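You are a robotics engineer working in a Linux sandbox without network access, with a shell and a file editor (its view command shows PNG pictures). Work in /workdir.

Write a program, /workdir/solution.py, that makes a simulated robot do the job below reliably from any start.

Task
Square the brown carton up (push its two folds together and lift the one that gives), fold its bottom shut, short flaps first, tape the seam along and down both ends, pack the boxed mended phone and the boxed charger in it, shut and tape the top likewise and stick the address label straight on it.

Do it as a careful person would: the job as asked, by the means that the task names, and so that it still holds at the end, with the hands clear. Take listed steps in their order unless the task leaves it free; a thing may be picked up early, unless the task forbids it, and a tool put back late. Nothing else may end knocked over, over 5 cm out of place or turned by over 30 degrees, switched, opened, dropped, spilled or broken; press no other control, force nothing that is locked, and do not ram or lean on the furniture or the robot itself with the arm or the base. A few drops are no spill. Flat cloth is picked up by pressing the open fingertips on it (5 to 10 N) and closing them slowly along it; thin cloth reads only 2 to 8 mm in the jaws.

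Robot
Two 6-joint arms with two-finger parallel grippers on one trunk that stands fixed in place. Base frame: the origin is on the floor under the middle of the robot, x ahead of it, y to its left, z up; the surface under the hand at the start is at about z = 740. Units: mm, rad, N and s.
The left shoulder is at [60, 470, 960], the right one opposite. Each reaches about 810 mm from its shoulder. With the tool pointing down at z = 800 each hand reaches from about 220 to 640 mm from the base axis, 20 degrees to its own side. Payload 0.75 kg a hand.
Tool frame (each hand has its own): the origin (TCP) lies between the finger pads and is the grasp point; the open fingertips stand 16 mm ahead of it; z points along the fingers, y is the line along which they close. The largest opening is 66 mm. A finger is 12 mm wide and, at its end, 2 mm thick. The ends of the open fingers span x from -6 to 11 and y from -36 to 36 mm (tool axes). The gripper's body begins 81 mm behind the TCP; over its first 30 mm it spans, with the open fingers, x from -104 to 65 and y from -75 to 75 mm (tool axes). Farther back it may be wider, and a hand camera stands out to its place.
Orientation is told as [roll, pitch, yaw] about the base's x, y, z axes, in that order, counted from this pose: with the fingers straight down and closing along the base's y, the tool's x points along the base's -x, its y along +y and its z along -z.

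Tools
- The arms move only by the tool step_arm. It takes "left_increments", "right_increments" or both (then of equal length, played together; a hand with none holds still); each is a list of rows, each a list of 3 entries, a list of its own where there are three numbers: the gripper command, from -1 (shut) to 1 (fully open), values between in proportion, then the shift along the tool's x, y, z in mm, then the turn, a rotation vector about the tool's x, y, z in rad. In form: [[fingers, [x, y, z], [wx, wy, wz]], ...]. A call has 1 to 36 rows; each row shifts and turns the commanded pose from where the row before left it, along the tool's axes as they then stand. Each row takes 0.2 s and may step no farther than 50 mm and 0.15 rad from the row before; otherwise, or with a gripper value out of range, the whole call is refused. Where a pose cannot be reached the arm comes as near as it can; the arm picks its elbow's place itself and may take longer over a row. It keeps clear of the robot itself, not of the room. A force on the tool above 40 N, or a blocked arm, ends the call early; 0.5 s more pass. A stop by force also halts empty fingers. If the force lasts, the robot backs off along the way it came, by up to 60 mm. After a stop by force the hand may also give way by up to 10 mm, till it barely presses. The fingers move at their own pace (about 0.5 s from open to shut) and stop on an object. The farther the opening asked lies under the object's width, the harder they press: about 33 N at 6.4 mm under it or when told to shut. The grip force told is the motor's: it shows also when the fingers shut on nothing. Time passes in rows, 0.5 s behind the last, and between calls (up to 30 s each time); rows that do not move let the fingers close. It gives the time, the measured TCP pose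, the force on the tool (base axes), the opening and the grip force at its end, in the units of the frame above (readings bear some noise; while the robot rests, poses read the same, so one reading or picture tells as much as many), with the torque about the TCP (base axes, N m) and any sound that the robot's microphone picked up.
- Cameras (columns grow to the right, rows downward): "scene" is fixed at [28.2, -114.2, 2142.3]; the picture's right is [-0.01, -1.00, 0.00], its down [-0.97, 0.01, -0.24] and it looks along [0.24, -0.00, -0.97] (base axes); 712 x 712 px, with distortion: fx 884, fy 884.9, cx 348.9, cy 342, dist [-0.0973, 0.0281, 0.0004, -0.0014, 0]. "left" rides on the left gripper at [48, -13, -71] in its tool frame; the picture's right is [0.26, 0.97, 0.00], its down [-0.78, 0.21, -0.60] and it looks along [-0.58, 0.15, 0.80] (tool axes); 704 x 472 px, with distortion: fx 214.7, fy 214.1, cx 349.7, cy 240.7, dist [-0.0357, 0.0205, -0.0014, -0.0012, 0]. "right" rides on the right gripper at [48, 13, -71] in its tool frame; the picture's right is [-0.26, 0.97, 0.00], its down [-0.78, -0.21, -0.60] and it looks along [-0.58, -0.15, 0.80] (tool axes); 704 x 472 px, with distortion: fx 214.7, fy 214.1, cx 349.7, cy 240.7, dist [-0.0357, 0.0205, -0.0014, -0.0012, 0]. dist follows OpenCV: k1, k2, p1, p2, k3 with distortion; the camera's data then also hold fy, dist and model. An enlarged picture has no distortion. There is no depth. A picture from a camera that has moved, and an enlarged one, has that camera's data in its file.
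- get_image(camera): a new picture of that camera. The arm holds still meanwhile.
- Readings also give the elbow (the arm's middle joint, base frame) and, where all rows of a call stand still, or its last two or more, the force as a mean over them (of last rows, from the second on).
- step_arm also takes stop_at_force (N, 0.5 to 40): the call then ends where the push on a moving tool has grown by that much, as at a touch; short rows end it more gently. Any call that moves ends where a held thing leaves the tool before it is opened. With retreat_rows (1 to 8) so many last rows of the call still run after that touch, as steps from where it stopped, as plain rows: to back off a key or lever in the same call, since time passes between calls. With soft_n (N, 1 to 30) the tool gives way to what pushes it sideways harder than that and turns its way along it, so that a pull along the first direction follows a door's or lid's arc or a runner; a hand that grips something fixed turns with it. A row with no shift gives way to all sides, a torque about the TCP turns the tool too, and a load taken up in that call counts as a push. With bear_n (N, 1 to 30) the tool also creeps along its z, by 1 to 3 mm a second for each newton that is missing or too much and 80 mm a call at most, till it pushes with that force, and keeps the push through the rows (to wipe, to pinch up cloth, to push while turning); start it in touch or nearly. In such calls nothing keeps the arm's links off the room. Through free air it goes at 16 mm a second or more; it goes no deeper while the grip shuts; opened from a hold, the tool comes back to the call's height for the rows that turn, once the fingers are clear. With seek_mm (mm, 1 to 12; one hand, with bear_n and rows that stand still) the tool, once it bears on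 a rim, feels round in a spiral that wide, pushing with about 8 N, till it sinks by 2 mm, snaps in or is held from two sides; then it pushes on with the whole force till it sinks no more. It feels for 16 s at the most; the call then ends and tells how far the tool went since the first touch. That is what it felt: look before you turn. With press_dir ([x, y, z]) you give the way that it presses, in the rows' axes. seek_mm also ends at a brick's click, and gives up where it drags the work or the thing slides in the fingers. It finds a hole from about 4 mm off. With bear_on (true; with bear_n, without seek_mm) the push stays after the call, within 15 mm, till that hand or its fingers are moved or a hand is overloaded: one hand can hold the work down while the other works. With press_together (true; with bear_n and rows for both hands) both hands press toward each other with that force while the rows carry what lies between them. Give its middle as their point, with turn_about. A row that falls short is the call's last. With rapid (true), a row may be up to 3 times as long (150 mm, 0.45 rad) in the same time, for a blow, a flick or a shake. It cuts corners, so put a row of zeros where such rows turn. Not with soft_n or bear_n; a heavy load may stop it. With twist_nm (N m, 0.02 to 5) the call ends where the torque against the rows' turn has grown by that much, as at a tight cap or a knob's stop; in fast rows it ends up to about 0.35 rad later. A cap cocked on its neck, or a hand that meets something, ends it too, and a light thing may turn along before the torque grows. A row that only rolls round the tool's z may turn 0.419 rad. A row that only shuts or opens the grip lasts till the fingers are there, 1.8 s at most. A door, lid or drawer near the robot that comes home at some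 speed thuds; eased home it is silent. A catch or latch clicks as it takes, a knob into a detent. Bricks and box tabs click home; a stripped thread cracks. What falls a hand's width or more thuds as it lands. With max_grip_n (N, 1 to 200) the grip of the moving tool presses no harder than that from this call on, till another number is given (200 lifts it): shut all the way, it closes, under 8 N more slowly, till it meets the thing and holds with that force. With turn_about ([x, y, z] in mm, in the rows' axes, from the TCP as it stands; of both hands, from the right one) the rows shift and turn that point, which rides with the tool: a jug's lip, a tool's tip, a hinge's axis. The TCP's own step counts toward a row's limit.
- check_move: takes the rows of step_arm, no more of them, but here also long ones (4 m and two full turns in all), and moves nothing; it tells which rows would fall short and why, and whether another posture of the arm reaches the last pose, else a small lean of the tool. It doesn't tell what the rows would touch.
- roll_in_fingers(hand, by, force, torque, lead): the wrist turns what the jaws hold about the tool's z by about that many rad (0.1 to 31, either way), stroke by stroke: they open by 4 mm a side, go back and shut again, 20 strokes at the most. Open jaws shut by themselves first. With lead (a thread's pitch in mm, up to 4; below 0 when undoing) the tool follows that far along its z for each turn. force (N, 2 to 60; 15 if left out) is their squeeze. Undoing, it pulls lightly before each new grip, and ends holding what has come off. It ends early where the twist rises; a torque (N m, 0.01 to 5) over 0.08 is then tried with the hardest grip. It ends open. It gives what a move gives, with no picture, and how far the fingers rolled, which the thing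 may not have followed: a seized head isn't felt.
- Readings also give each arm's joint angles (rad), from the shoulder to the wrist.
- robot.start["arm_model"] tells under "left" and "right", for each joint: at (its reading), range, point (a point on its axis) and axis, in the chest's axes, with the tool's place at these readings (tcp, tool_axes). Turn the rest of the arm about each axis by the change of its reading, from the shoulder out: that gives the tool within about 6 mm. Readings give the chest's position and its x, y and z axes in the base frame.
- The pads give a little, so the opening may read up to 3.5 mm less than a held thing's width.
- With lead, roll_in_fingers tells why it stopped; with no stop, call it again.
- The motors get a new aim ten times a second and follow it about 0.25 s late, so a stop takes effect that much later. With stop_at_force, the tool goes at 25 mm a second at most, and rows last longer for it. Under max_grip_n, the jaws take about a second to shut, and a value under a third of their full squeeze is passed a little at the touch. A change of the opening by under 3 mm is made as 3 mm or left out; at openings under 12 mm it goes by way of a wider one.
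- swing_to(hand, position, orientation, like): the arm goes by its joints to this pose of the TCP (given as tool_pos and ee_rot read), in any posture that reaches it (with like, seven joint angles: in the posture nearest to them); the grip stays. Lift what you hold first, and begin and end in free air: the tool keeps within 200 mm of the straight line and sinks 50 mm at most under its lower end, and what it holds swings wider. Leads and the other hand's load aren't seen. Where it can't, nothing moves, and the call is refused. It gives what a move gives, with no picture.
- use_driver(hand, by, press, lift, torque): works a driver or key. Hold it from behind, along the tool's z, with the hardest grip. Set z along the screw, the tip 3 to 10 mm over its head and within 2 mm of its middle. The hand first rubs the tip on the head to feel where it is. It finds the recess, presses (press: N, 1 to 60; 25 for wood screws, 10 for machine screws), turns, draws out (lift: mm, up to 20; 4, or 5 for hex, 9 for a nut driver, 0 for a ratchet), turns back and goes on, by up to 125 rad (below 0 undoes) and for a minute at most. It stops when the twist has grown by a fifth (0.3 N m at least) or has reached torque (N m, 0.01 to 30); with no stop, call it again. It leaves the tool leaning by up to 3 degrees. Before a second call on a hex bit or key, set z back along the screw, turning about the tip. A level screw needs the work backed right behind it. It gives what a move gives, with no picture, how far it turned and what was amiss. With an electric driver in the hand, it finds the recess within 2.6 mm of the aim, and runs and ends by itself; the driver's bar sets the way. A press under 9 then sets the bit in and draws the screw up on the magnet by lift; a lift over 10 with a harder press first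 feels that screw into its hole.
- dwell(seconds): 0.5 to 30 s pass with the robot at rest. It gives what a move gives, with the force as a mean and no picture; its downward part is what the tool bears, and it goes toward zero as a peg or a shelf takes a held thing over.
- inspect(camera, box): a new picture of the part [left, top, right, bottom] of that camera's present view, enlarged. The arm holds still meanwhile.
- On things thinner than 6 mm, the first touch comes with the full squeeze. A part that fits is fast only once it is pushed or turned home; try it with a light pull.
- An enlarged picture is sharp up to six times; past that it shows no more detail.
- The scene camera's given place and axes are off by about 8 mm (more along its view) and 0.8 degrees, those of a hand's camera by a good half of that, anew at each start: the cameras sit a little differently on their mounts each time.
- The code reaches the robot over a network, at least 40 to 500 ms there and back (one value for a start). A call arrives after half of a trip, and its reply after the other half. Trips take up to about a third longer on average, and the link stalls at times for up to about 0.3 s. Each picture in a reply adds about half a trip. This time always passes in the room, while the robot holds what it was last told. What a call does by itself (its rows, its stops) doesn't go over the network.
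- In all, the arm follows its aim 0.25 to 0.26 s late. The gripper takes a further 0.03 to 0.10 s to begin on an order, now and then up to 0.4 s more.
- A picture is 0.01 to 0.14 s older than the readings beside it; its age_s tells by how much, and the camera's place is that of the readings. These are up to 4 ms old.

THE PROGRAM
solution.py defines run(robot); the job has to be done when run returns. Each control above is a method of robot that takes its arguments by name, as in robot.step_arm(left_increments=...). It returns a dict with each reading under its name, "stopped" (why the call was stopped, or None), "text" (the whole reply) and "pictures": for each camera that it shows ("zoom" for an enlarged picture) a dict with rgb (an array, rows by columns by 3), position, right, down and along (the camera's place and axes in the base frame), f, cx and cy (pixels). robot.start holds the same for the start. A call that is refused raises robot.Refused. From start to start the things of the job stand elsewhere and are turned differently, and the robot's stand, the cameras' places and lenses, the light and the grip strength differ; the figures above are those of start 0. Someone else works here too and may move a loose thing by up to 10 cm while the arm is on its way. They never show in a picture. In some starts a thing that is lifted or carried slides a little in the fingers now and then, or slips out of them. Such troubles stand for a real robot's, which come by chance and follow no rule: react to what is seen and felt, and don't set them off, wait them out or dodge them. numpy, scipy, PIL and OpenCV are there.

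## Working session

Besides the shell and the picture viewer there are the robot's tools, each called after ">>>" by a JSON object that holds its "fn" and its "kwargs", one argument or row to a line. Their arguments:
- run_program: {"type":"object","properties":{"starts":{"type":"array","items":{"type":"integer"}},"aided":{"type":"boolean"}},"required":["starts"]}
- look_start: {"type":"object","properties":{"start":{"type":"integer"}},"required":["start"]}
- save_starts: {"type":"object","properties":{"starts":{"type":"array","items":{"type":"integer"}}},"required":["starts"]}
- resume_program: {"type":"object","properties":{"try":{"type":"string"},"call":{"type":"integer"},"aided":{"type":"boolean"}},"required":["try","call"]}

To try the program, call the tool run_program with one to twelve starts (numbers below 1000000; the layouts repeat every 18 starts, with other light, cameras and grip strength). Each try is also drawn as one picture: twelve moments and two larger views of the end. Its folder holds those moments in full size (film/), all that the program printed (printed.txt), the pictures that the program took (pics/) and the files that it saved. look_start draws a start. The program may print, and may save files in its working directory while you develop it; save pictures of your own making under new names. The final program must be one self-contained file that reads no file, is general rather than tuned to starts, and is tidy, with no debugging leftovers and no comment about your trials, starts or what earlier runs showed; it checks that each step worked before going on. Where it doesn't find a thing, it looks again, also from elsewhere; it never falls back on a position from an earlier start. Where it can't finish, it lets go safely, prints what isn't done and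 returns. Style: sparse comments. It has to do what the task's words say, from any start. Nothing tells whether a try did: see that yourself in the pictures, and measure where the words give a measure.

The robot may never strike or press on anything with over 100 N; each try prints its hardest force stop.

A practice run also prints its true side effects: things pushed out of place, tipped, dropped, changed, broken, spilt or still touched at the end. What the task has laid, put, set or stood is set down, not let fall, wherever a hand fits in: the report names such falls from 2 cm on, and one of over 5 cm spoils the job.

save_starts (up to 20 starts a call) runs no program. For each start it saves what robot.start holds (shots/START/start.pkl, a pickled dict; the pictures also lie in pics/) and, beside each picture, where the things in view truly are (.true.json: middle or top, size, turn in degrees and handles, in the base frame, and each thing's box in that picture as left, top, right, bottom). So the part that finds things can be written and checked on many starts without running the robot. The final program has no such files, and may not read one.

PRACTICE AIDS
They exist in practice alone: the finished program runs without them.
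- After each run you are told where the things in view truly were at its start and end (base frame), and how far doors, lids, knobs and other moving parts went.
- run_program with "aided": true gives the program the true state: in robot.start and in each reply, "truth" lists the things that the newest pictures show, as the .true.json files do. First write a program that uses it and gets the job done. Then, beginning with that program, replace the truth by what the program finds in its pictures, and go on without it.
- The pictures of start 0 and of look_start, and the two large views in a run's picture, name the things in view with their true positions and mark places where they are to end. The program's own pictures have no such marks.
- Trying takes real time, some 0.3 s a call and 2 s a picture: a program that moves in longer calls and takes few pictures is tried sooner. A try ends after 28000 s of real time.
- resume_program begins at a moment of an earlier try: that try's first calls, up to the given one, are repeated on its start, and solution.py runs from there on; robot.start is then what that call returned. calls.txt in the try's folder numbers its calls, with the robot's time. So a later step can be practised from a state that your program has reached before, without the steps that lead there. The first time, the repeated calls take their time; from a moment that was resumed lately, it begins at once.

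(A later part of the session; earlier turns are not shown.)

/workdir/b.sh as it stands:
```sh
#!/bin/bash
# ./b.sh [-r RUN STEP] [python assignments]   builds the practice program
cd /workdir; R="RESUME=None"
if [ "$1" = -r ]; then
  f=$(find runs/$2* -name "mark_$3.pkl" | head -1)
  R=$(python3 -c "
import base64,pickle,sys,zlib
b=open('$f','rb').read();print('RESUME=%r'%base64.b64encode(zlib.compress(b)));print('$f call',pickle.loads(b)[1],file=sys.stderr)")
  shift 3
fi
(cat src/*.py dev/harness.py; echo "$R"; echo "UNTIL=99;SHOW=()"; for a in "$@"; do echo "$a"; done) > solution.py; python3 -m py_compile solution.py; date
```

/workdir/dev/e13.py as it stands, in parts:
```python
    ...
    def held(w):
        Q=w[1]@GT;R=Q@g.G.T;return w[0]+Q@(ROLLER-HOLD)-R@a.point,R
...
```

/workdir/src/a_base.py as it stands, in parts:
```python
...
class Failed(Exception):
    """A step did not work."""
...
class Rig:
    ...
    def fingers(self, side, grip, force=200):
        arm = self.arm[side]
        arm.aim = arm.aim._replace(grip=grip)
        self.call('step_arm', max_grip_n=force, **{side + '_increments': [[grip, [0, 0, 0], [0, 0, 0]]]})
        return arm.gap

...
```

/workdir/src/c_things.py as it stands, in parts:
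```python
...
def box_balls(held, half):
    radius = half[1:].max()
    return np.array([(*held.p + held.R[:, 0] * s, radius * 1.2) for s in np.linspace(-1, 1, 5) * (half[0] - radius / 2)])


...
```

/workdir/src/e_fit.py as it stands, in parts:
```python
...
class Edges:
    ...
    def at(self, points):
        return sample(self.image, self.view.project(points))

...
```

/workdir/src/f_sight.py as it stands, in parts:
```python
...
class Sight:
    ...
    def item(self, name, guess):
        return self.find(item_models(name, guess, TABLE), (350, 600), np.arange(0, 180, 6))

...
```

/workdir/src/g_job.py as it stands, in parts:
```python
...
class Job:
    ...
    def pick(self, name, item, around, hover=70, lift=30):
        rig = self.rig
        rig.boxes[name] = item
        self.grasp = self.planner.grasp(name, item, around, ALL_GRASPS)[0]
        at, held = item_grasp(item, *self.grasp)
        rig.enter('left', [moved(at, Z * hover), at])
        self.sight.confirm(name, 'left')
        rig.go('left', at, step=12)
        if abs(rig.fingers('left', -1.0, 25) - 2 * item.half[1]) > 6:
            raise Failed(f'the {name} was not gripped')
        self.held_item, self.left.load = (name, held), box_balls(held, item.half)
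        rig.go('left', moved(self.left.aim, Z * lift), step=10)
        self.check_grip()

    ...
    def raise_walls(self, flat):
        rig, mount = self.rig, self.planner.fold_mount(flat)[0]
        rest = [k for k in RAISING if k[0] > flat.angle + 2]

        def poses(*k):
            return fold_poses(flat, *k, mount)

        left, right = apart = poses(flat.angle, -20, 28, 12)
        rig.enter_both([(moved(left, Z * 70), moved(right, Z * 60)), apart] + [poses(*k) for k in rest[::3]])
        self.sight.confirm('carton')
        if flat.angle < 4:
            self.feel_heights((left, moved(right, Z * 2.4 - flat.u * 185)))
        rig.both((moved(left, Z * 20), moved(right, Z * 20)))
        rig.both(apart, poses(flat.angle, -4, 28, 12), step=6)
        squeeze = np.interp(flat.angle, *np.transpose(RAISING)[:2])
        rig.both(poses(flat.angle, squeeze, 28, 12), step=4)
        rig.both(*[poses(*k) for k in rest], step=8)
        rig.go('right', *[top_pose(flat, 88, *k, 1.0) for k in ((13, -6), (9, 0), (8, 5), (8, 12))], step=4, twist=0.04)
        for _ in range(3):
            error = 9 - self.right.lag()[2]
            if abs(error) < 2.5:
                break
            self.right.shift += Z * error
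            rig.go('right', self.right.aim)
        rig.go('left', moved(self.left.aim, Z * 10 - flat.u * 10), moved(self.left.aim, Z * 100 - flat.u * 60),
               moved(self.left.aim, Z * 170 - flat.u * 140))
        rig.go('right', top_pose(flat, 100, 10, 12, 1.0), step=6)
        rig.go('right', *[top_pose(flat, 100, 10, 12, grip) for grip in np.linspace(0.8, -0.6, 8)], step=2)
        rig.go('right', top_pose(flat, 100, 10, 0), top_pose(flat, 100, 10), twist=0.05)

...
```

```bash
cd /workdir && cat dev/harness.py dev/sub.py dev/tapelog.py
```

```text
# ---- practice harness
GUN_MIDDLE=vec(153.5,17,0)
import pickle,base64,time,traceback
LOG=open('log.txt','w') if not globals().get('OFFLINE') else open('/tmp/log.txt','w')
T={};NOW={};SHOTS=[];N=[0]
def log(*a): print(N[0],*a,file=LOG,flush=True)
def fm(v): return '['+' '.join(f'{x:.0f}' for x in np.ravel(v))+']'
def fc(c):
    if isinstance(c,Lying): return f'L({c.x:.0f},{c.y:.0f},{c.az:.0f}) th{c.angle:.1f}'
    if isinstance(c,Standing): return f'S({c.x:.0f},{c.y:.0f},{c.az:.0f}) z{c.level:.0f} s{fm(c.shorts)} l{fm(c.longs)} k{c.skew:.1f}'
    return str(c)
def absorb(r):
    if r.get('truth'):
        NOW.clear()
        for t in r['truth']: NOW[t['name'].replace('brown carton ','')]=t
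        T.update(NOW)
_call=Rig.call
def call(self,name,**k):
    try: r=_call(self,name,**k)
    except Failed as e: N[0]+=REFUSED_COUNTS;log(name,'REFUSED',e);raise
    N[0]+=1;absorb(r)
    if name in('step_arm','dwell'):
        sides=[s for s in SIDES if s+'_increments' in k or name=='dwell'];self.pending=(name,sides,len(k.get(sides[0]+'_increments',[])),r.get('heard'),r['stopped'],r.get('clock'))
        if r['stopped'] or name=='dwell' or 'max_grip_n' in k: flush(self)
    elif r.get('stopped') or r.get('heard'): log(name,r.get('stopped'),r.get('heard'))
    return r
REFUSED_COUNTS=1
def flush(rig):
    p=rig.__dict__.pop('pending',None)
    if p: log(p[0][:4],p[2],f't{p[5]:.0f}',' '.join(f'{s[0]}{fm(a.p)} e{fm(a.lag())} F{fm(a.force)} Ty{a.torque[1]:.2f} g{a.gap:.1f}' for s in p[1] for a in [rig.arm[s]]),p[3] or '',p[4] or '')
_play=Rig.play
def play(self,paths,**o):
    for side in paths:
        if self.arm[side].command is None: self.swing(side,self.arm[side].q)
    size=4 if any(self.arm[s].weight>3 for s in paths) else 36
    self.rows(*next(iter(paths.items())))
    for i in range(0,min(map(len,paths.values())),size): _play(self,{s:p[i:i+size] for s,p in paths.items()},**o);flush(self)
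Rig.call,Rig.play=call,play
_view=Eyes.view
def view(self,picture,camera):
    v=_view(self,picture,camera);v.n=N[0];SHOTS.append(v);return v
Eyes.view=view
def true_carton(guess):
    t=T['brown carton'];P=lambda k:vec(*NOW[k]['pivot'])
    th=next((a+b*NOW[k]['now'] for k,a,b in(('left wall',0,1),('right wall',0,1),('back wall',180,-1)) if k in NOW),None)
    if th is None: th=T['left wall']['now']
    if t['tilt']<20 and t['centre'][2]<760: return Lying(*t['centre'][:2],t['yaw'],th)
    if abs(t['tilt']-90)>12: raise Failed(f'carton tumbled {t}')
    c=vec(*t['centre']);e='bottom' if c[2]>830 else 'top';w=heading(t['yaw']);n=across(w);n=n*np.sign(n@(vec(*T['inside']['top'])-c))
    cs,sn=cos_sin(th);m=c+n*76.8*sn+w*75*cs;az=guess.az+wrap(t['yaw']-guess.az,180);u,v=heading(az),heading(az+90)
    longs,shorts=list(getattr(guess,'longs',(0,0))),list(getattr(guess,'shorts',(0,0)))
    for k,d,axis,out in(('front',-n,v,longs),('back',n,v,longs),('left',-w,u,shorts),('right',w,u,shorts)):
        if f'{k} {e} flap' in NOW: out[int(d@axis>0)]=NOW[f'{k} {e} flap']['now']
    return Standing(*m[:2],az,RIM_ON_FLAPS if e=='bottom' else RIM_UPRIGHT,tuple(shorts),tuple(longs),(90-th)*np.sign((w@u)*(n@v)))
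NAMES={'charger':'boxed charger','phone':'boxed mended phone'}
def true_item(name):
    t=T[NAMES[name]];half=ITEMS[name]/2
    if t['tilt']>45: half=half[[0,2,1]]
    return Box(vec(*t['centre']),turn(Z,t['yaw']),half)
def true_gun():
    t=T['red tape gun'];Q=turn(Z,t['yaw']);return Frame(vec(*t['centre'])-Q@GUN_MIDDLE,Q)
def true_label():
    t=T['address label'];return Frame(vec(*t['centre']),turn(Z,wrap(t['yaw']+90,180)))
class Free: pass
class TrueSight: pass
def true_held_gun(a):
    t=T['red tape gun'];c,h=(a.R.T@(vec(*p)-a.p) for p in(t['centre'],t['handles'][0]));d=DOWN@(c-h)
    G=DOWN@turn(Y,-np.degrees(np.arctan2(d[2],d[0])))@turn(Z,np.degrees(np.arctan2(d[1],np.hypot(d[0],d[2])))-10.3)
    return Frame(c-G@GUN_MIDDLE,G)
def par(h,h0): R=h.R@h0.R.T;return np.r_[h.p+h.R@GRASP-h0.p-h0.R@GRASP,np.degrees(rotvec(R))]
SCORE=[0]
_refine=refine
def refine(*a,**k):
    f=_refine(*a,**k);SCORE.append(f.score);return f
def versus(s,k,a,r):
    if r is None: return 'None'
    if k=='carton':
        try: t=true_carton(r)
        except Exception as e: return fc(r)+f' truth? {e}'
        return f"{fc(r)} sc{s.found['carton'][1]:.2f} err{fm([r.x-t.x,r.y-t.y,wrap(r.az-t.az,180)])}"+('' if type(t) is type(r) and t.level==r.level else ' WRONG STATE')+(f' true th{t.angle}' if isinstance(t,Lying) else f' true k{t.skew:.1f}')
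    if k=='item': t=true_item(a[0]);return f"{a[0]} {fm(r.centre)} sc{s.found[a[0]][1]:.2f} err{fm([*(r.centre-t.centre),wrap(azimuth(r.R[:,0])-azimuth(t.R[:,0]),180)])}"
    if k=='gun': t=T['red tape gun'];return f"{fm(r.p+r.R@GUN_MIDDLE)} {azimuth(r.R[:,0]):.0f} n{r.R[2,2]:.0f} t{r.R[2,1]:.0f} sc{s.found[k][1]:.2f} true{fm(t['centre'])} {t['yaw']:.0f} tilt{t['tilt']}"
    if k in('gun','label'): t=true_gun() if k=='gun' else true_label();return f"{fm(r.p)} {azimuth(r.R[:,0]):.0f} sc{s.found[k][1]:.2f} err{fm([*(r.p-t.p),wrap(azimuth(r.R[:,0])-azimuth(t.R[:,0]))])}"
    if k=='held_gun':
        arm=s.rig.arm['right'];t=true_held_gun(arm);return f"{fm(par(r,SQUARE_HOLD))} sc{max(SCORE[2::2]):.2f} true{fm(par(t,SQUARE_HOLD))} roller err{fm(arm.R@(r.p+r.R@ROLLER-t.p-t.R@ROLLER))}"
    if k=='inside': t=true_item(a[0]);return f"{a[0]} {fm(r.centre)} {fm(r.half)} sc{s.found[a[0]][1]:.2f} err{fm([*(r.centre-t.centre),wrap(azimuth(r.R[:,0])-azimuth(t.R[:,0]),180)])} along {(r.centre-a[1].at(0))@a[1].u:.0f}"
    if k=='held_item': return f"{fm(r.p-a[0].p)} {fm(np.degrees(rotvec(r.R@a[0].R.T)))} sc{max(SCORE[2::2]):.2f}"
    if k=='survey': return ' '.join([fc(r.flat),*[versus(s,'item',[n],b) for n,b in r.items.items()],versus(s,'gun',0,r.gun),versus(s,'label',0,r.label),f'front {r.front}'])
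    return str(np.round(r,1)) if k in('held_label','label_at') else str(r)
def plain(x):
    if hasattr(x,'_fields'): return (type(x).__name__,[plain(k) for k in x],'nt')
    if isinstance(x,dict): return {k:plain(v) for k,v in x.items()}
    if isinstance(x,(tuple,list)): return type(x)(plain(k) for k in x)
    if type(x).__name__ in('Job','Rig','Arm','Planner','Eyes','View','Free','Sight','TrueSight','Recorded'): return (type(x).__name__,id(x),'ref')
    return x
def freeze(root,skip=('robot','rgb','swept','cache','found','near')):
    objs={}
    def walk(x):
        if isinstance(x,dict): [walk(v) for v in x.values()]
        elif isinstance(x,(tuple,list)): [walk(v) for v in x]
        elif isinstance(plain(x),tuple) and id(x) not in objs:
            d={k:v for k,v in x.__dict__.items() if k not in skip};objs[id(x)]=plain(d);walk(d)
    walk(root);return plain(root),objs
def thaw(frozen):
    root,objs=frozen;made={}
    def up(x):
        if isinstance(x,tuple) and len(x)==3 and isinstance(x[2],str) and x[2]=='nt': return globals()[x[0]](*[up(k) for k in x[1]])
        if isinstance(x,tuple) and len(x)==3 and isinstance(x[2],str) and x[2]=='ref':
            if x[1] not in made: c=globals()[x[0]];made[x[1]]=o=c.__new__(c);o.__dict__.update(up(objs[x[1]]))
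            return made[x[1]]
        if isinstance(x,dict): return {k:up(v) for k,v in x.items()}
        if isinstance(x,(tuple,list)): return type(x)(up(k) for k in x)
        return x
    return up(root)
RECORD=[]
class Recorded:
    def __init__(s,inner): s.inner=inner
    def __getattr__(s,k):
        if k=='inner' or k.startswith('__'): raise AttributeError(k)
        f=getattr(s.inner,k)
        if not callable(f): return f
        def g(*a):
            SHOTS.clear();del SCORE[1:];r=None;t0=time.process_time()
            try: r=f(*a);return r
            finally:
                try: text=versus(s.inner,k,a,r) if k!='confirm' else a[0]+fm(vec(*SCORE[1:])*100)
                except Exception as e: text=f'{fc(r)} ({e!r})'
                log('SEE',k,text,f'{time.process_time()-t0:.1f}s')
                RECORD.append(freeze(dict(kind=k,args=a,result=r,views=list(SHOTS),arm=s.inner.rig.arm,truth=dict(NOW),step=STEP[0])))
        return g
STEP=[0]
def run(robot):
    first=0;absorb(robot.start)
    if RESUME:
        import zlib
        first,N[0],known,st=pickle.loads(zlib.decompress(base64.b64decode(RESUME)));job=thaw(st);T.update(known);job.rig.robot=robot;job.rig.boxes=job.planner.boxes;job.planner.swept=[]
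        job.sight=job.sight.inner
        job.sight.found={};job.gun_home=job.planner.layout.gun;job.__dict__.setdefault('charger_end',1)
    else: job=Job(robot)
    job.sight=Recorded(job.sight);steps=job.steps();t0=time.process_time();line=[]
    try:
        for k in range(first,min(len(steps),UNTIL)):
            STEP[0]=k
            if k: pickle.dump((k,N[0],T,freeze(job)),open(f'mark_{k}.pkl','wb'))
            log('==== STEP',k,steps[k][0])
            def step():
                try: steps[k][1]()
                except Failed as e: log('FAILED',e,'<'.join(f'{f.name}:{f.lineno}' for f in traceback.extract_tb(e.__traceback__)[::-1]));print(f'  @{N[0]} step {k}',end=' ');raise
            job.attempt(step);log('DONE',fc(job.carton))
            if k in SHOW: print(k,fc(job.carton))
            if k==18 and 'address label' in T:
                c=true_carton(job.carton.facing(0));t=T['address label'];d=vec(*t['centre'])-c.at(0);print('label',fm([d@c.u,d@c.v,d[2]]),'skew',round(wrap(t['yaw']+90-c.az,180),1),t['tilt'])
        else:
            if UNTIL<len(steps): pickle.dump((UNTIL,N[0],T,freeze(job)),open(f'mark_{UNTIL}.pkl','wb'))
    except Failed: print('NOT DONE from',k,steps[k][0])
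    finally: pickle.dump(RECORD,open('record.pkl','wb'));print('calls',N[0],'cpu',round(time.process_time()-t0))
import glob
def sub(a,b,all=False):
    hits=[f for f in glob.glob('/workdir/src/*.py')+['/workdir/dev/harness.py'] if a in open(f).read()]
    assert len(hits)==1 or all and hits,(hits,a)
    for f in hits:
        s=open(f).read();assert all or s.count(a)==1,(s.count(a),a);open(f,'w').write(s.replace(a,b))
import re,sys,glob
for d in sys.argv[1:]:
  for run in sorted(glob.glob(f'/workdir/runs/{d}')):
    txt=open(run+'/log.txt').read()
    for name in ('tape the bottom','tape the top'):
        m=re.search(rf'STEP \d+ {name}.*?(?===== STEP|\Z)',txt,re.S)
        if not m: continue
        for tr in re.split('FAILED.*\n',m.group(0)):
            parts=re.split(r'SEE held_gun.*\n',tr);out=[]
            for k in (3,4,5):
                if k>=len(parts): break
                rows=re.findall(r'r\[.*?\] e\[(.*?)\] F\[.*?\] Ty(\S+) g\S+ ?(.*)',parts[k])
                out.append(''.join(('S' if 'snap' in h else '')+('r' if 'rip' in h else '' if 'snap' in h else '.') for e,t,h in rows).rstrip('.'))
            if out: print(run.split('/')[-1].replace('_start',' ').ljust(8),name[9:12],' | '.join(o.ljust(w) for o,w in zip(out,(14,28,0))))
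```

```bash
cd /workdir && cat src/c_things.py
```

```text
# ------------------------------------------------------------------ things

CARD, FLAP, FLAT_TOP = 3.6, 75.5, 12.6
HALF_LONG, HALF_WIDE, HALF_HIGH = 110.0, 75.0, 50.5
RIM_UPRIGHT = TABLE + 2 * HALF_HIGH + 1.5
RIM_ON_FLAPS = TABLE + 2 * HALF_HIGH + FLAP
FLOOR = TABLE + 8
ITEMS = {'charger': vec(85, 50, 30), 'phone': vec(140, 45, 50)}
LABEL, LABEL_HEIGHT = vec(115, 76.5), 75.0

# The gun's axes: from the handle's end towards the head, towards the roll, and off the side plate.
ROLLER, ROLL, GRASP = vec(295, -33.5, 0), vec(190, 26, 0), vec(112, 0, 0)
PLATE = np.c_[[(299, -29), (292, -37), (208, -17), (116, -15), (116, 43), (220, 43), (299, -29)], [-28] * 7]
GUN_WEIGHT, GUN_BOXES = 4.3, ('gun', 'roll')
# How it can lie (on its plate, overturned, on edge roll down or up), the height of its roll and a red spot on it.
GUN_RESTS = [(np.eye(3), 29, ROLL), (turn(Y, -4) @ turn(X, 180), 29, X * 65),
             (turn(Y, -20) @ turn(X, -90), 54.5, X * 65), (turn(Y, -7) @ turn(X, 90), 59.5, X * 65)]

Frame = namedtuple('Frame', 'p R')
SQUARE_HOLD = Frame(-DOWN @ GRASP, DOWN)


class Placed:
    """A carton's place on the table: u runs along its long walls, v across them."""

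    @property
    def u(self):
        return heading(self.az)

    @property
    def v(self):
        return heading(self.az + 90)

    def at(self, along, aside=0, up=0):
        return vec(self.x, self.y, self.level + up) + self.u * along + self.v * aside

    def towards(self, goal, t):
        x, y, az = (1 - t) * vec(*self[:3]) + t * vec(*goal[:3])
        return self._replace(x=x, y=y, az=az)

    def off(self, other):
        return max(np.hypot(self.x - other.x, self.y - other.y), 2 * abs(wrap(self.az - other.az, 180)))


class Lying(Placed, namedtuple('Lying', 'x y az angle')):
    """On the long wall whose middle is at x, y; the walls' angle is 2 when flat and 90 when square."""
    level = TABLE

    def facing(self, _):
        return self

    def fold(self, angle):
        c, s = cos_sin(angle)
        return self.at(HALF_LONG + 2 * HALF_WIDE * c, 0, 2 * HALF_WIDE * s)

    def hull(self):
        c, s = np.multiply(cos_sin(self.angle), HALF_WIDE)
        return Box(self.at(c, 0, s + 2), turn(Z, self.az), vec(HALF_LONG + abs(c) + CARD * s / HALF_WIDE, HALF_HIGH + FLAP, s + CARD))


class Standing(Placed, namedtuple('Standing', 'x y az level shorts longs skew', defaults=((0, 0), (0, 0), 0))):
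    """On end, with the rim at level; the upper flaps' angles (-u, +u and -v, +v) are 0 upright and 90 shut."""

    def facing(self, az):
        """The same carton, with u taken the way that lies nearer to az."""
        order = 1 if abs(wrap(self.az - az)) <= 90 else -1
        return self._replace(az=az + wrap(self.az - az, 180), shorts=self.shorts[::order], longs=self.longs[::order])

    def hull(self):
        top = self.level + max(CARD, FLAP * cos_sin(min(self.shorts + self.longs, key=abs))[0] + 2)
        splay = max(0, -FLAP * cos_sin(min(self.longs))[1])
        return flat_box(self.x, self.y, self.az, 2 * (HALF_LONG + CARD), 2 * (HALF_WIDE + CARD + splay), top)


def gun_boxes(gun):
    return {'gun': Box(gun.p + gun.R @ vec(153.5, -15, 0), gun.R, vec(153.5, 31, 29)),
            'roll': Box(gun.p + gun.R @ ROLL, gun.R, vec(48, 53, 29))}


def gun_balls(held=SQUARE_HOLD):
    roll = [(*ROLL + heading(a) * 36 + Z * z, 21) for a in range(0, 360, 45) for z in (-13, 13)]
    head = [(s, t, z, 18) for s, t in ((262, -8), (293, -30)) for z in (-14, 14)]
    balls = np.array([(s, 0, 0, 16) for s in (10, 35, 60, 85)] + roll + head, float)
    return np.c_[held.p + balls[:, :3] @ held.R.T, balls[:, 3]]


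def box_balls(held, half):
    radius = half[1:].max()
    return np.array([(*held.p + held.R[:, 0] * s, radius * 1.2) for s in np.linspace(-1, 1, 5) * (half[0] - radius / 2)])


def feeder_box(label):
    return flat_box(*(label.p + label.R[:, 0] * 26)[:2], azimuth(label.R[:, 0]), 118, 120, TABLE + LABEL_HEIGHT)


def outline(box, spacing=30):
    """Points along a box's edges, as balls without a radius."""
    points = []
    for k in range(3):
        t = np.linspace(-1, 1, int(2 * box.half[k] / spacing) + 2)
        points += [np.roll(np.c_[t, np.full((len(t), 2), corner)], k, 1) for corner in product((-1, 1), repeat=2)]
    points = box.centre + np.vstack(points) * box.half @ box.R.T
    return np.c_[points, np.zeros(len(points))]


# -------------------------------------------------------------- hand poses

def held_pose(origin, axes, held, grip=None, push=ZERO):
    """The hand's pose that gives a held thing this place and these axes."""
    R = axes @ held.R.T
    return Pose(origin - R @ held.p, R, grip, push)


def drag_poses(flat, grasp, height=0, force=0):
    """Both hands' fingertips on the flat carton; grasp tells how the left hand leans and is turned."""
    az, tilt, mount = grasp
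    return (tip(flat.at(-80, 0, 9 + height), hand(lean(heading(az), tilt), heading(az), X * mount), -1.0, -Z * force),
            tip(flat.at(170, 0, FLAT_TOP + height), hand(lean(Y, 12), Y, X), -1.0, -Z * force))


def fold_poses(flat, angle, squeeze, left_lean, right_lean, mount):
    """The left fingertip on the table behind one fold, a right finger's pad against the other."""
    u = flat.u
    R = hand(lean(-u, right_lean), u, flat.v)
    pad = flat.fold(angle) + Z * np.interp(angle, (22, 60), (5, -1)) - u * (0.6 * squeeze - 2)
    return (tip(flat.at(0.4 * squeeze - HALF_LONG - 2), hand(lean(u, left_lean), u, flat.v * mount), -1.0),
            tip(pad + R[:, 1] * 33, R, 1.0))


# Walls' angle, how much closer than the folds the hands are sent, and the hands' leans.
RAISING = [(7, 28, 28, 12), (14, 28, 28, 14), (22, 24, 28, 16), (30, 20, 28, 16), (40, 14, 28, 16),
           (50, 10, 30, 16), (60, 7, 33, 15), (70, 6, 38, 14), (80, 5, 42, 13), (88, 5, 45, 12)]


def top_pose(flat, angle, press, tilt=-20, grip=-0.6):
    """The right fingertips on the upper long wall."""
    R, gap = hand(lean(flat.u, tilt), flat.u, flat.v), 33 * (grip + 1)
    height = 2 * CARD - press + max(0, gap * R[2, 1])
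    return tip(flat.fold(angle) - flat.u * 67 + Z * height - R[:, 1] * gap / 2, R, grip)


def clamp_poses(middle, axis, half, gap, back, closing, tilt):
    """Both hands' fingertips against two opposite walls; the left hand pushes along the axis."""
    c, s = cos_sin(tilt)
    return tuple(tip(middle - d * (half + CARD + gap + 6 * abs(s)), hand(d * c - back[0] * s, closing, back[1]), 0.3)
                 for d in (axis, -axis))


def carrying(pose, keys, hover, leave):
    """A way for both hands, with the carton's hull: hover, close in, clamp, carry, let go and leave."""
    (angle, height, t), (last_angle, last_height, last_t) = keys[0], keys[-1]
    return zip(*[pose(angle, height + rise, t, gap) for rise, gap in (hover, (0, hover[1]), (0, 10))],
               *[pose(*key, -6) for key in keys],
               *[pose(last_angle, last_height + rise, last_t, gap) for rise, gap in ((0, 10), leave)])


def carried(start, goal, t, height):
    x, y = (1 - t) * start[:2] + t * vec(goal.x, goal.y)
    return vec(x, y, TABLE + height)


def standing_way(tube, goal):
    """The tube, clamped by its end walls and tipped so that its bottom comes up."""
    def pose(angle, height, t, gap):
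        R = turn(Z, tube.az + t * (goal.az - tube.az)) @ turn(X, -angle)
        middle = carried(tube.at(HALF_WIDE * cos_sin(tube.angle)[0]), goal, t, height)
        back = R @ unit(Z - Y)
        return (clamp_poses(middle + R @ vec(0, -15, 25), R[:, 0], HALF_LONG, gap, (back, back), R @ (Y + Z), 10),
                Box(middle, R, vec(HALF_LONG + CARD, HALF_HIGH + FLAP, HALF_WIDE + CARD)))
    return carrying(pose, [(0, 78.6, 0), (0, 100, 0), (15, 135, 0.1), (30, 155, 0.3), (45, 165, 0.5), (60, 165, 0.7),
                           (75, 160, 0.9), (90, 140, 1), (90, 126, 1)], (40, 30), (30, 40))


def flipping_way(carton, goal):
    """The carton, clamped by its long walls and rolled over."""
    def pose(angle, height, t, gap):
        R = turn(Z, carton.az + t * (goal.az - carton.az)) @ turn(Y, -angle)
        middle, up = carried(carton.at(0), goal, t, height), R[:, 2]
        return (clamp_poses(middle - up * 5, -R[:, 1], HALF_WIDE, gap, (up, -up), R[:, 0], 12 - 24 * angle / 180),
                Box(middle - up * 36, R, vec(HALF_LONG + CARD, HALF_WIDE + CARD, 90)))
    return carrying(pose, [(0, 126, 0), (0, 150, 0), (0, 195, 0), (15, 200, 0.1), (30, 200, 0.2), (45, 200, 0.3), (90, 190, 0.6),
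                           (135, 165, 0.9), (160, 125, 1), (180, 69, 1), (180, 54, 1)], (40, 20), (40, 25))


def shifting_way(carton, goal):
    """The carton, clamped high on two walls and set down elsewhere."""
    def pose(_, height, t, gap):
        now = carton.towards(goal, t)
        axis, half = (now.u, HALF_LONG) if goal.az < -45 else (-now.v, HALF_WIDE)
        return clamp_poses(now.at(0, 0, height - 20), axis, half, gap, (Z, Z), across(axis), 12), now.hull()
    return carrying(pose, [(0, 0, 0), (0, 12, 0), (0, 12, 1), (0, 0, 1)], (40, 25), (40, 25))


def short_poses(carton, angle, radius=40, off=0):
    c, s = cos_sin(angle)
    tilt = np.interp(angle, [0, 90, 120, 150, 170], [32, 18, 12, 2, 0])
    return tuple(tip(carton.at(0, 20, -CARD) + out * HALF_LONG + (Z * c - out * s) * radius + (out * c + Z * s) * (4 + off),
                     hand(lean(-out, tilt) + carton.v * 0.18, carton.u, carton.v), -1.0) for out in (-carton.u, carton.u))


def long_poses(carton, angle, radius=46, off=0):
    c, s = cos_sin(angle)
    return tuple(tip(carton.at(0) + out * HALF_WIDE + (Z * c - out * s) * radius + (out * c + Z * s) * (5 + off),
                     hand(lean(-out, 42), carton.v, carton.u), -1.0) for out in (carton.v, -carton.v))


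def splay_poses(carton, aside, up, tilt):
    return tuple(tip(carton.at(0, 0, up) + out * aside, hand(lean(-out, tilt), carton.u, out), 0.3)
                 for out in (carton.v, -carton.v))


SPLAYING = [(60, 120, 25), (44, 90, 25), (44, 52, 25), (62, 52, 22), (89, 53, 12), (107, 45, 8), (118, 35, 8),
            (107, 45, 8), (89, 53, 12), (70, 95, 25)]


def swivel_pose(carton, goal, flap, mount, t, height=0, grip=-1.0, along=0):
    """A long flap (0: -v, 1: +v) pinched to drag the carton round to the goal: hand pose and its hull."""
    now = carton.towards(goal, t)
    out = now.v * (2 * flap - 1)
    c, s = cos_sin(carton.longs[flap])
    up = Z * c - out * s
    point = now.at(along) + out * (HALF_WIDE + CARD / 2) + up * (50 + height)
    return tip(point, hand(-up, out, across(out) * mount), grip), now.hull()


def item_grasp(item, way_round, tilt, roll):
    """From above across the item's width: the hand's pose, and the item's place in that hand."""
    axes = turn(Z, azimuth(item.R[:, 0]) + way_round)
    pose = tip(item.centre + axes @ vec(10, 0, item.half[2] - 16), axes @ turn(X, roll) @ hand(lean(X, tilt), Y, X), 1.0)
    return pose, Frame(pose.R.T @ (item.centre - pose.p), pose.R.T @ axes)


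def item_pose(centre, axes, held):
    """The hand's pose for a held item; the fingers stay level even if it sits askew between them."""
    return held_pose(centre, axes @ spin(0, -np.arctan(held.R[1, 2] / held.R[1, 1])), held)


def hold_pose(carton, height=0, force=0, aside=False):
    """Two left fingertips on the long flaps: astride the seam, or beside it to let the roller by."""
    d = heading(carton.az + (-85 if aside else -42))
    point = carton.at(-20, 54, 7 + height) if aside else carton.at(-45, 0, 7 + height)
    return tip(point, hand(lean(d, 45), across(d), Z), 1.0, -(Z + carton.u * 0.15 * aside) * force)


def lift_way(gun, held=SQUARE_HOLD):
    """Rolls the gun up on its head, since it would swing in the fingers if it were lifted flat."""
    way = []
    for roll, pitch, yaw, *shift in [(0, 0, 0), (0, 6, 0), (15, 14, 0), (30, 20, -4), (45, 24, -8), (55, 26, -12), (62, 28, -16),
                                     (65, 30, -20, -20, 10, 35), (80, 50, -25, -70, 60, 100), (90, 75, -25, -110, 130, 170)]:
        axes = gun.R @ turn(Z, yaw) @ turn(Y, pitch) @ turn(X, roll)
        low = 29 * abs(axes[2, 2]) + 12 * norm(axes[2, :2])
        roller = vec(*(gun.p + gun.R @ ROLLER)[:2], TABLE + low) + vec(*shift or ZERO)
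        way.append(held_pose(roller - axes @ ROLLER, axes, held))
    return way


def dangle_pose(gun, along, mount, tilt=0, pitch=0, shift=ZERO):
    """The fingers from above on the handle, which turns between them as the gun is raised on its head."""
    s, (cos, sin) = unit(gun.R[:, 0] * (1, 1, 0)), cos_sin(pitch)
    return Pose(gun.p + gun.R[:, 0] * along + (s * (1 - cos) + Z * sin) * 262 + shift, hand(lean(s, tilt), across(s), s * mount))


def homing_way(gun, home, mount, tilt, detour):
    """The hand stays upright: it lifts the handle until the gun hangs, turns it, and lays it on its plate at home."""
    out = (dangle_pose(gun, 55, mount).p - SHOULDER['right']) * (1, 1, 0)
    inwards = out * min(0, 460 / norm(out) - 1)
    up = [dangle_pose(gun, 55, mount, tilt * (1 - t), 0, (Z * 300 + inwards * t) * t) for t in np.linspace(0, 1, 4)]
    short = max(0, norm((home.p + home.R[:, 0] * 320 - SHOULDER['right'])[:2]) - 470)
    down = [dangle_pose(home, 37, mount * np.sign(gun.R[2, 2]), tilt, pitch, home.R[:, 0] * (pitch / 4 - short * (pitch > 12)) + Z * rise)
            for pitch, tilt, rise in ((90, 0, 35), (90, 14, 25), (78, 14, 0), (60, 6, 0), (45, 0, 0), (30, 0, 0), (15, 0, 0), (10, 0, 0), (0, 0, 0))]
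    angle = wrap(azimuth(down[0].R[:, 1]) - azimuth(up[-1].R[:, 1]))
    angle -= 360 * detour * np.sign(angle)
    return up + [Pose(up[-1].p * (1 - t) + down[0].p * t, turn(Z, angle * t) @ up[-1].R) for t in np.arange(1, 6) / 6] + down


def nudging_way(gun, shifts, tilt, mount):
    """A shut fingertip at these places off the middle of the roll, coming from and leaving upwards."""
    middle = gun.p + gun.R @ ROLL
    out = heading(azimuth(middle - SHOULDER['right']))
    return [tip(middle + shift, hand(lean(out, tilt), out, across(out) * mount), -1.0)
            for shift in [shifts[0] + Z * 70, *shifts, shifts[-1] + Z * 70]]


def roller_pose(carton, held, along, up, tilt, wring=0, push=ZERO, yaw=0):
    """The roller on the seam's line, with the gun hanging in the seam's plane; the hand is wrung on beyond that."""
    s = lean(carton.u, tilt)
    axes = turn(Z, yaw) @ np.c_[s, np.cross(-carton.v, s), -carton.v]
    pose = held_pose(carton.at(along, 0, up) - axes @ ROLLER, axes, held, -1.0, push)
    return pose._replace(R=turn(axes[:, 2], wring) @ pose.R)


TAPING = [(138, -25, 0), (138, -52, 0), (124, -52, 0, -20), (124, 24, 0), (30, 16, 3), (-50, 16, 16), (-108, 17, 22), (-122, 17, 45),
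          (-133, 3, 62), (-134, -16, 63), (-124, -48, 56, 15), (-125, -49, 38, 15), (-142, -40, 40), (-150, 40, 40), (-100, 80, 20)]


def label_pose(centre, long_axis, skew, depth, height, pitch, grip=None):
    """The fingers one above the other at the label's free end, and turned by skew against it."""
    d = turn(Z, skew) @ long_axis
    R = turn(across(long_axis), pitch) @ hand(d, Z, across(d))
    return tip(centre - long_axis * (LABEL[0] / 2 - 15) + d * (depth - 15) + Z * height, R, grip)


def dab_pose(carton, along, aside, height, force=0):
    return tip(carton.at(along, aside, 8 + height), hand(lean(carton.v, 25), carton.u, Z), -0.2, -Z * force)
```

```bash
cd /workdir && python3 - <<'E'
import sys
sys.path.insert(0,'dev'); from sub import sub
sub("""            if abs(error) < 2.5:
                break
            self.right.shift""","""            if error < 2.5:
                break
            self.right.shift""")
sub("""        if abs(rig.fingers('left', -1.0, 25) - 2 * item.half[1]) > 6:
            raise Failed(f'the {name} was not gripped')
        self.held_item, self.left.load = (name, held), box_balls(held, item.half)
""","""        width = rig.fingers('left', -1.0, 25) + 1
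        half = min(item.half, item.half[[0, 2, 1]], key=lambda half: abs(2 * half[1] - width))  # the grip tells its face
        if abs(2 * half[1] - width) > 5:
            raise Failed(f'the {name} was not gripped')
        rig.boxes[name], held = item._replace(half=half), held._replace(p=held.p + at.R[2] * (half - item.half)[2])
        self.held_item, self.left.load = (name, held), box_balls(held, half)
""")
E
grep -n "shift" src/a_base.py; grep -n "STEP 2" -A32 runs/091_start8/log.txt | cut -c1-170; grep -n "STEP 2" -A32 runs/091_start26/log.txt | cut -c1-170; ./b.sh
```

```text
94:def moved(pose, shift):
95:    return Pose(pose.p + shift, pose.R, pose.grip)
205:        self.offsets, self.shift = np.zeros(6), ZERO
223:        return p + self.shift, R
226:        return nearest(inverse(self.side, pose.p - self.shift, pose.R) - self.offsets, near)
243:        q = inverse(self.side, np.array([w.p for w in way]) - self.shift, np.array([w.R for w in way]))
254:                                  elbow + (SHOULDER[self.side] - elbow) * t[1:5]], -2) + self.shift
344:            shift, twist = R.T @ (p_next - p), rotvec(R.T @ R_next)
345:            shift, twist = shift * 49.9 / max(49.9, norm(shift)), twist * 0.1499 / max(0.1499, norm(twist))
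346:            p, R = p + R @ shift, R @ from_rotvec(twist)
347:            out.append(([float(pose.grip), shift.tolist(), twist.tolist()], ((p, R), pose, q, rising)))
52:99 ==== STEP 2 square the carton up
53-100 SEE carton L(350,-245,-78) th-0.3 sc0.70 err[-3 -1 0] true th2.0 0.6s
54-101 step 1 t162 l[227 563 1138] e[-0 -0 -1] F[-2 1 -0] Ty-0.08 g0.0  
55-102 step 35 t170 l[328 -158 808] e[-2 -3 2] F[-4 8 2] Ty0.10 g0.0  
56-104 step 1 t172 r[222 -573 1134] e[-1 1 -3] F[0 -1 1] Ty0.09 g0.0  
57-105 step 12 t175 r[385 -415 815] e[-0 -1 1] F[1 0 3] Ty0.10 g0.0  
58-107 SEE confirm carton[72] 0.1s
59-108 step 5 t178 l[327 -155 758] e[-3 1 -3] F[-1 0 4] Ty0.05 g0.0 r[382 -414 765] e[-3 0 -3] F[0 -1 2] Ty-0.03 g0.0  
60-109 step 18 t182 l[337 -30 757] e[-4 -1 -3] F[1 -7 1] Ty-0.02 g0.0 r[341 -296 766] e[-5 -3 -3] F[-3 -2 3] Ty0.15 g0.0  
61-110 step 6 t184 l[342 -27 806] e[1 2 -1] F[2 -4 -4] Ty0.12 g0.0 r[344 -293 812] e[-1 -0 -2] F[-0 -0 -4] Ty-0.09 g0.0  
62-111 step 26 t190 l[228 564 1141] e[1 -0 3] F[2 0 3] Ty-0.14 g0.0  
63-113 step 14 t194 r[223 -574 1138] e[1 -0 1] F[2 -0 -3] Ty-0.12 g0.0  
64-115 SEE carton L(351,-128,-85) th-0.5 sc0.76 err[-4 -1 -0] true th2.0 0.6s
65-116 step 26 t202 l[339 -1 823] e[-1 -0 -1] F[-4 5 1] Ty0.04 g0.0  
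66-118 step 1 t204 r[222 -573 1135] e[-0 1 -1] F[1 0 2] Ty0.15 g65.9  
67-119 step 12 t207 r[372 -373 826] e[-0 -1 0] F[1 0 3] Ty0.13 g65.9  
68-121 SEE confirm carton[74] 0.1s
69-122 step 8 t210 l[341 -2 762] e[0 -1 -0] F[-4 4 2] Ty0.08 g0.0 r[353 -190 775] e[-4 -2 -2] F[-2 -1 1] Ty0.07 g65.9  
70-123 step 5 t212 l[342 -3 752] e[1 -2 3] F[-3 7 9] Ty0.20 g0.0 r[354 -189 771] e[-3 -1 7] F[-8 -8 24] Ty0.34 g65.9  
71-124 step 1 t213 l[340 -2 774] e[-0 -1 -0] F[4 -5 -3] Ty-0.08 g0.0 r[356 -187 787] e[-0 1 -1] F[-2 -0 -3] Ty-0.12 g65.9  
72-125 step 7 t215 l[340 -1 772] e[-0 -0 -2] F[1 0 2] Ty0.13 g0.0 r[371 -372 786] e[-1 0 -0] F[6 1 -3] Ty-0.12 g65.9  
73-126 step 6 t217 l[342 -7 754] e[1 1 0] F[-4 6 2] Ty-0.10 g0.0 r[372 -361 766] e[0 2 -0] F[-5 -1 2] Ty0.13 g65.9  
74-127 step 5 t218 l[344 -11 754] e[2 10 0] F[-10 28 16] Ty0.02 g0.0 r[375 -358 765] e[5 -14 -1] F[-5 -21 8] Ty0.28 g66.2  
75-128 step 32 t226 l[343 -5 752] e[2 2 1] F[-1 3 5] Ty-0.07 g0.0 r[361 -215 911] e[2 -2 -0] F[-4 -5 -0] Ty-0.11 g65.9  
76-129 step 13 t229 r[360 -206 914] e[2 -1 3] F[-3 -6 2] Ty-0.02 g65.9  
77-130 step 1 t230 r[360 -202 920] e[3 3 8] F[0 1 22] Ty0.36 g65.1  
78-131 step 9 t232 l[331 131 923] e[2 -1 2] F[3 -4 -2] Ty-0.08 g0.0  
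79-132 step 6 t234 r[358 -171 916] e[3 4 9] F[-2 -3 9] Ty-0.03 g65.9  
80-133 step 16 t238 r[355 -146 911] e[2 3 9] F[-4 -4 10] Ty-0.02 g13.3  
81-134 step 12 t241 r[356 -153 911] e[2 4 9] F[3 4 7] Ty0.16 g12.9  
82-135 step 19 t245 r[350 -82 874] e[2 2 4] F[-3 -3 3] Ty0.15 g12.9  
83-136 dwel 0 t271 l[328 134 925] e[-0 2 4] F[1 -0 -1] Ty-0.01 g0.0 r[350 -80 872] e[3 4 2] F[-1 -1 2] Ty0.02 g13.3  
84-137 step 16 t275 r[354 -154 912] e[1 3 2] F[4 4 1] Ty-0.18 g13.3  
52:97 ==== STEP 2 square the carton up
53-98 SEE carton L(350,-244,-78) th0.4 sc0.80 err[-3 0 -0] true th2.0 0.6s
54-99 step 1 t202 l[227 564 1138] e[-1 -0 -0] F[-0 1 2] Ty0.06 g0.0  
55-100 step 35 t210 l[332 -158 810] e[2 -4 1] F[-3 8 1] Ty0.13 g0.0  
56-102 step 1 t212 r[223 -572 1135] e[-1 0 -2] F[1 1 2] Ty0.07 g0.0  
57-103 step 12 t215 r[386 -414 816] e[0 -1 -0] F[1 1 2] Ty0.13 g0.0  
58-105 SEE confirm carton[81] 0.1s
59-106 step 5 t219 l[329 -153 757] e[-1 2 -4] F[1 -2 3] Ty0.07 g0.0 r[383 -414 767] e[-3 -1 -1] F[2 -1 2] Ty0.13 g0.0  
60-107 step 15 t223 l[339 -39 756] e[-2 -0 -4] F[1 -6 1] Ty-0.08 g0.0 r[342 -304 766] e[-3 -1 -3] F[-4 -2 1] Ty0.13 g0.0  
61-108 step 6 t225 l[342 -37 806] e[1 3 -2] F[3 -2 -4] Ty0.07 g0.0 r[344 -303 816] e[-1 0 -0] F[-0 0 -4] Ty-0.13 g0.0  
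62-109 step 26 t231 l[227 566 1140] e[-0 1 1] F[2 1 4] Ty-0.15 g0.0  
63-111 step 14 t236 r[223 -572 1135] e[-1 -0 -2] F[1 -0 -3] Ty-0.14 g0.0  
64-113 SEE carton L(349,-144,-86) th0.7 sc0.76 err[-3 0 0] true th2.0 0.6s
65-114 step 27 t245 l[340 -16 823] e[0 1 -1] F[-3 5 1] Ty0.05 g0.0  
66-116 step 1 t247 r[223 -571 1136] e[-1 1 -1] F[-2 -1 -0] Ty-0.05 g65.8  
67-117 step 12 t251 r[365 -386 829] e[-2 2 0] F[-0 -0 3] Ty0.13 g65.8  
68-119 SEE confirm carton[77] 0.1s
69-120 step 8 t255 l[340 -16 760] e[0 1 -2] F[-4 5 2] Ty0.08 g0.0 r[351 -206 779] e[-3 -2 -1] F[-1 -2 2] Ty0.08 g65.8  
70-121 step 5 t257 l[342 -17 751] e[2 -1 2] F[-3 5 8] Ty0.16 g0.0 r[351 -205 771] e[-3 -1 5] F[-5 -6 20] Ty0.28 g65.8  
71-122 step 1 t258 l[340 -14 770] e[1 2 -4] F[4 -4 -3] Ty-0.06 g0.0 r[352 -204 789] e[-2 -1 -3] F[-1 -0 -4] Ty-0.09 g65.8  
72-123 step 2 t259 l[340 -17 759] e[1 -0 -3] F[-4 5 2] Ty0.09 g0.0 r[353 -204 778] e[-0 -0 -2] F[1 1 3] Ty0.11 g65.8  
73-124 step 5 t261 l[343 -17 754] e[3 -0 5] F[-5 11 12] Ty0.18 g0.0 r[354 -203 772] e[0 0 6] F[-4 -6 23] Ty0.36 g65.9  
74-125 step 1 t262 l[341 -15 772] e[2 1 -2] F[2 -2 -4] Ty-0.09 g0.0 r[354 -202 788] e[1 1 -4] F[0 -1 -4] Ty-0.09 g65.8  
75-126 step 7 t265 l[341 -15 773] e[1 1 -1] F[3 -5 -3] Ty-0.07 g0.0 r[366 -386 787] e[-1 2 -3] F[5 1 -4] Ty-0.13 g65.8  
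76-127 step 6 t267 l[342 -23 754] e[2 0 0] F[-3 7 3] Ty-0.15 g0.0 r[367 -378 768] e[1 1 -1] F[-5 -0 2] Ty0.05 g65.8  
77-128 step 5 t269 l[345 -28 754] e[4 8 -0] F[-10 29 15] Ty0.03 g0.0 r[368 -374 768] e[4 -15 -2] F[-3 -20 7] Ty0.15 g66.1  
78-129 step 32 t276 l[343 -21 752] e[4 2 0] F[-2 2 4] Ty-0.06 g0.0 r[357 -231 912] e[2 -3 1] F[-4 -5 2] Ty-0.09 g65.9  
79-130 step 13 t280 r[356 -221 917] e[2 -0 5] F[-4 -6 6] Ty0.03 g65.3  
80-131 step 1 t281 r[357 -219 920] e[2 2 9] F[1 0 21] Ty0.31 g64.6  
81-132 step 9 t283 l[329 116 922] e[-1 -1 1] F[4 -4 -1] Ty-0.09 g0.0  
82-133 step 6 t286 r[355 -186 917] e[3 3 9] F[-3 -3 9] Ty-0.02 g65.4  
83-134 step 16 t290 r[353 -161 912] e[3 3 10] F[-3 -4 10] Ty-0.02 g12.8  
84-135 step 12 t293 r[353 -170 912] e[3 3 10] F[5 4 7] Ty0.16 g12.6  
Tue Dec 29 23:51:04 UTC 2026
```

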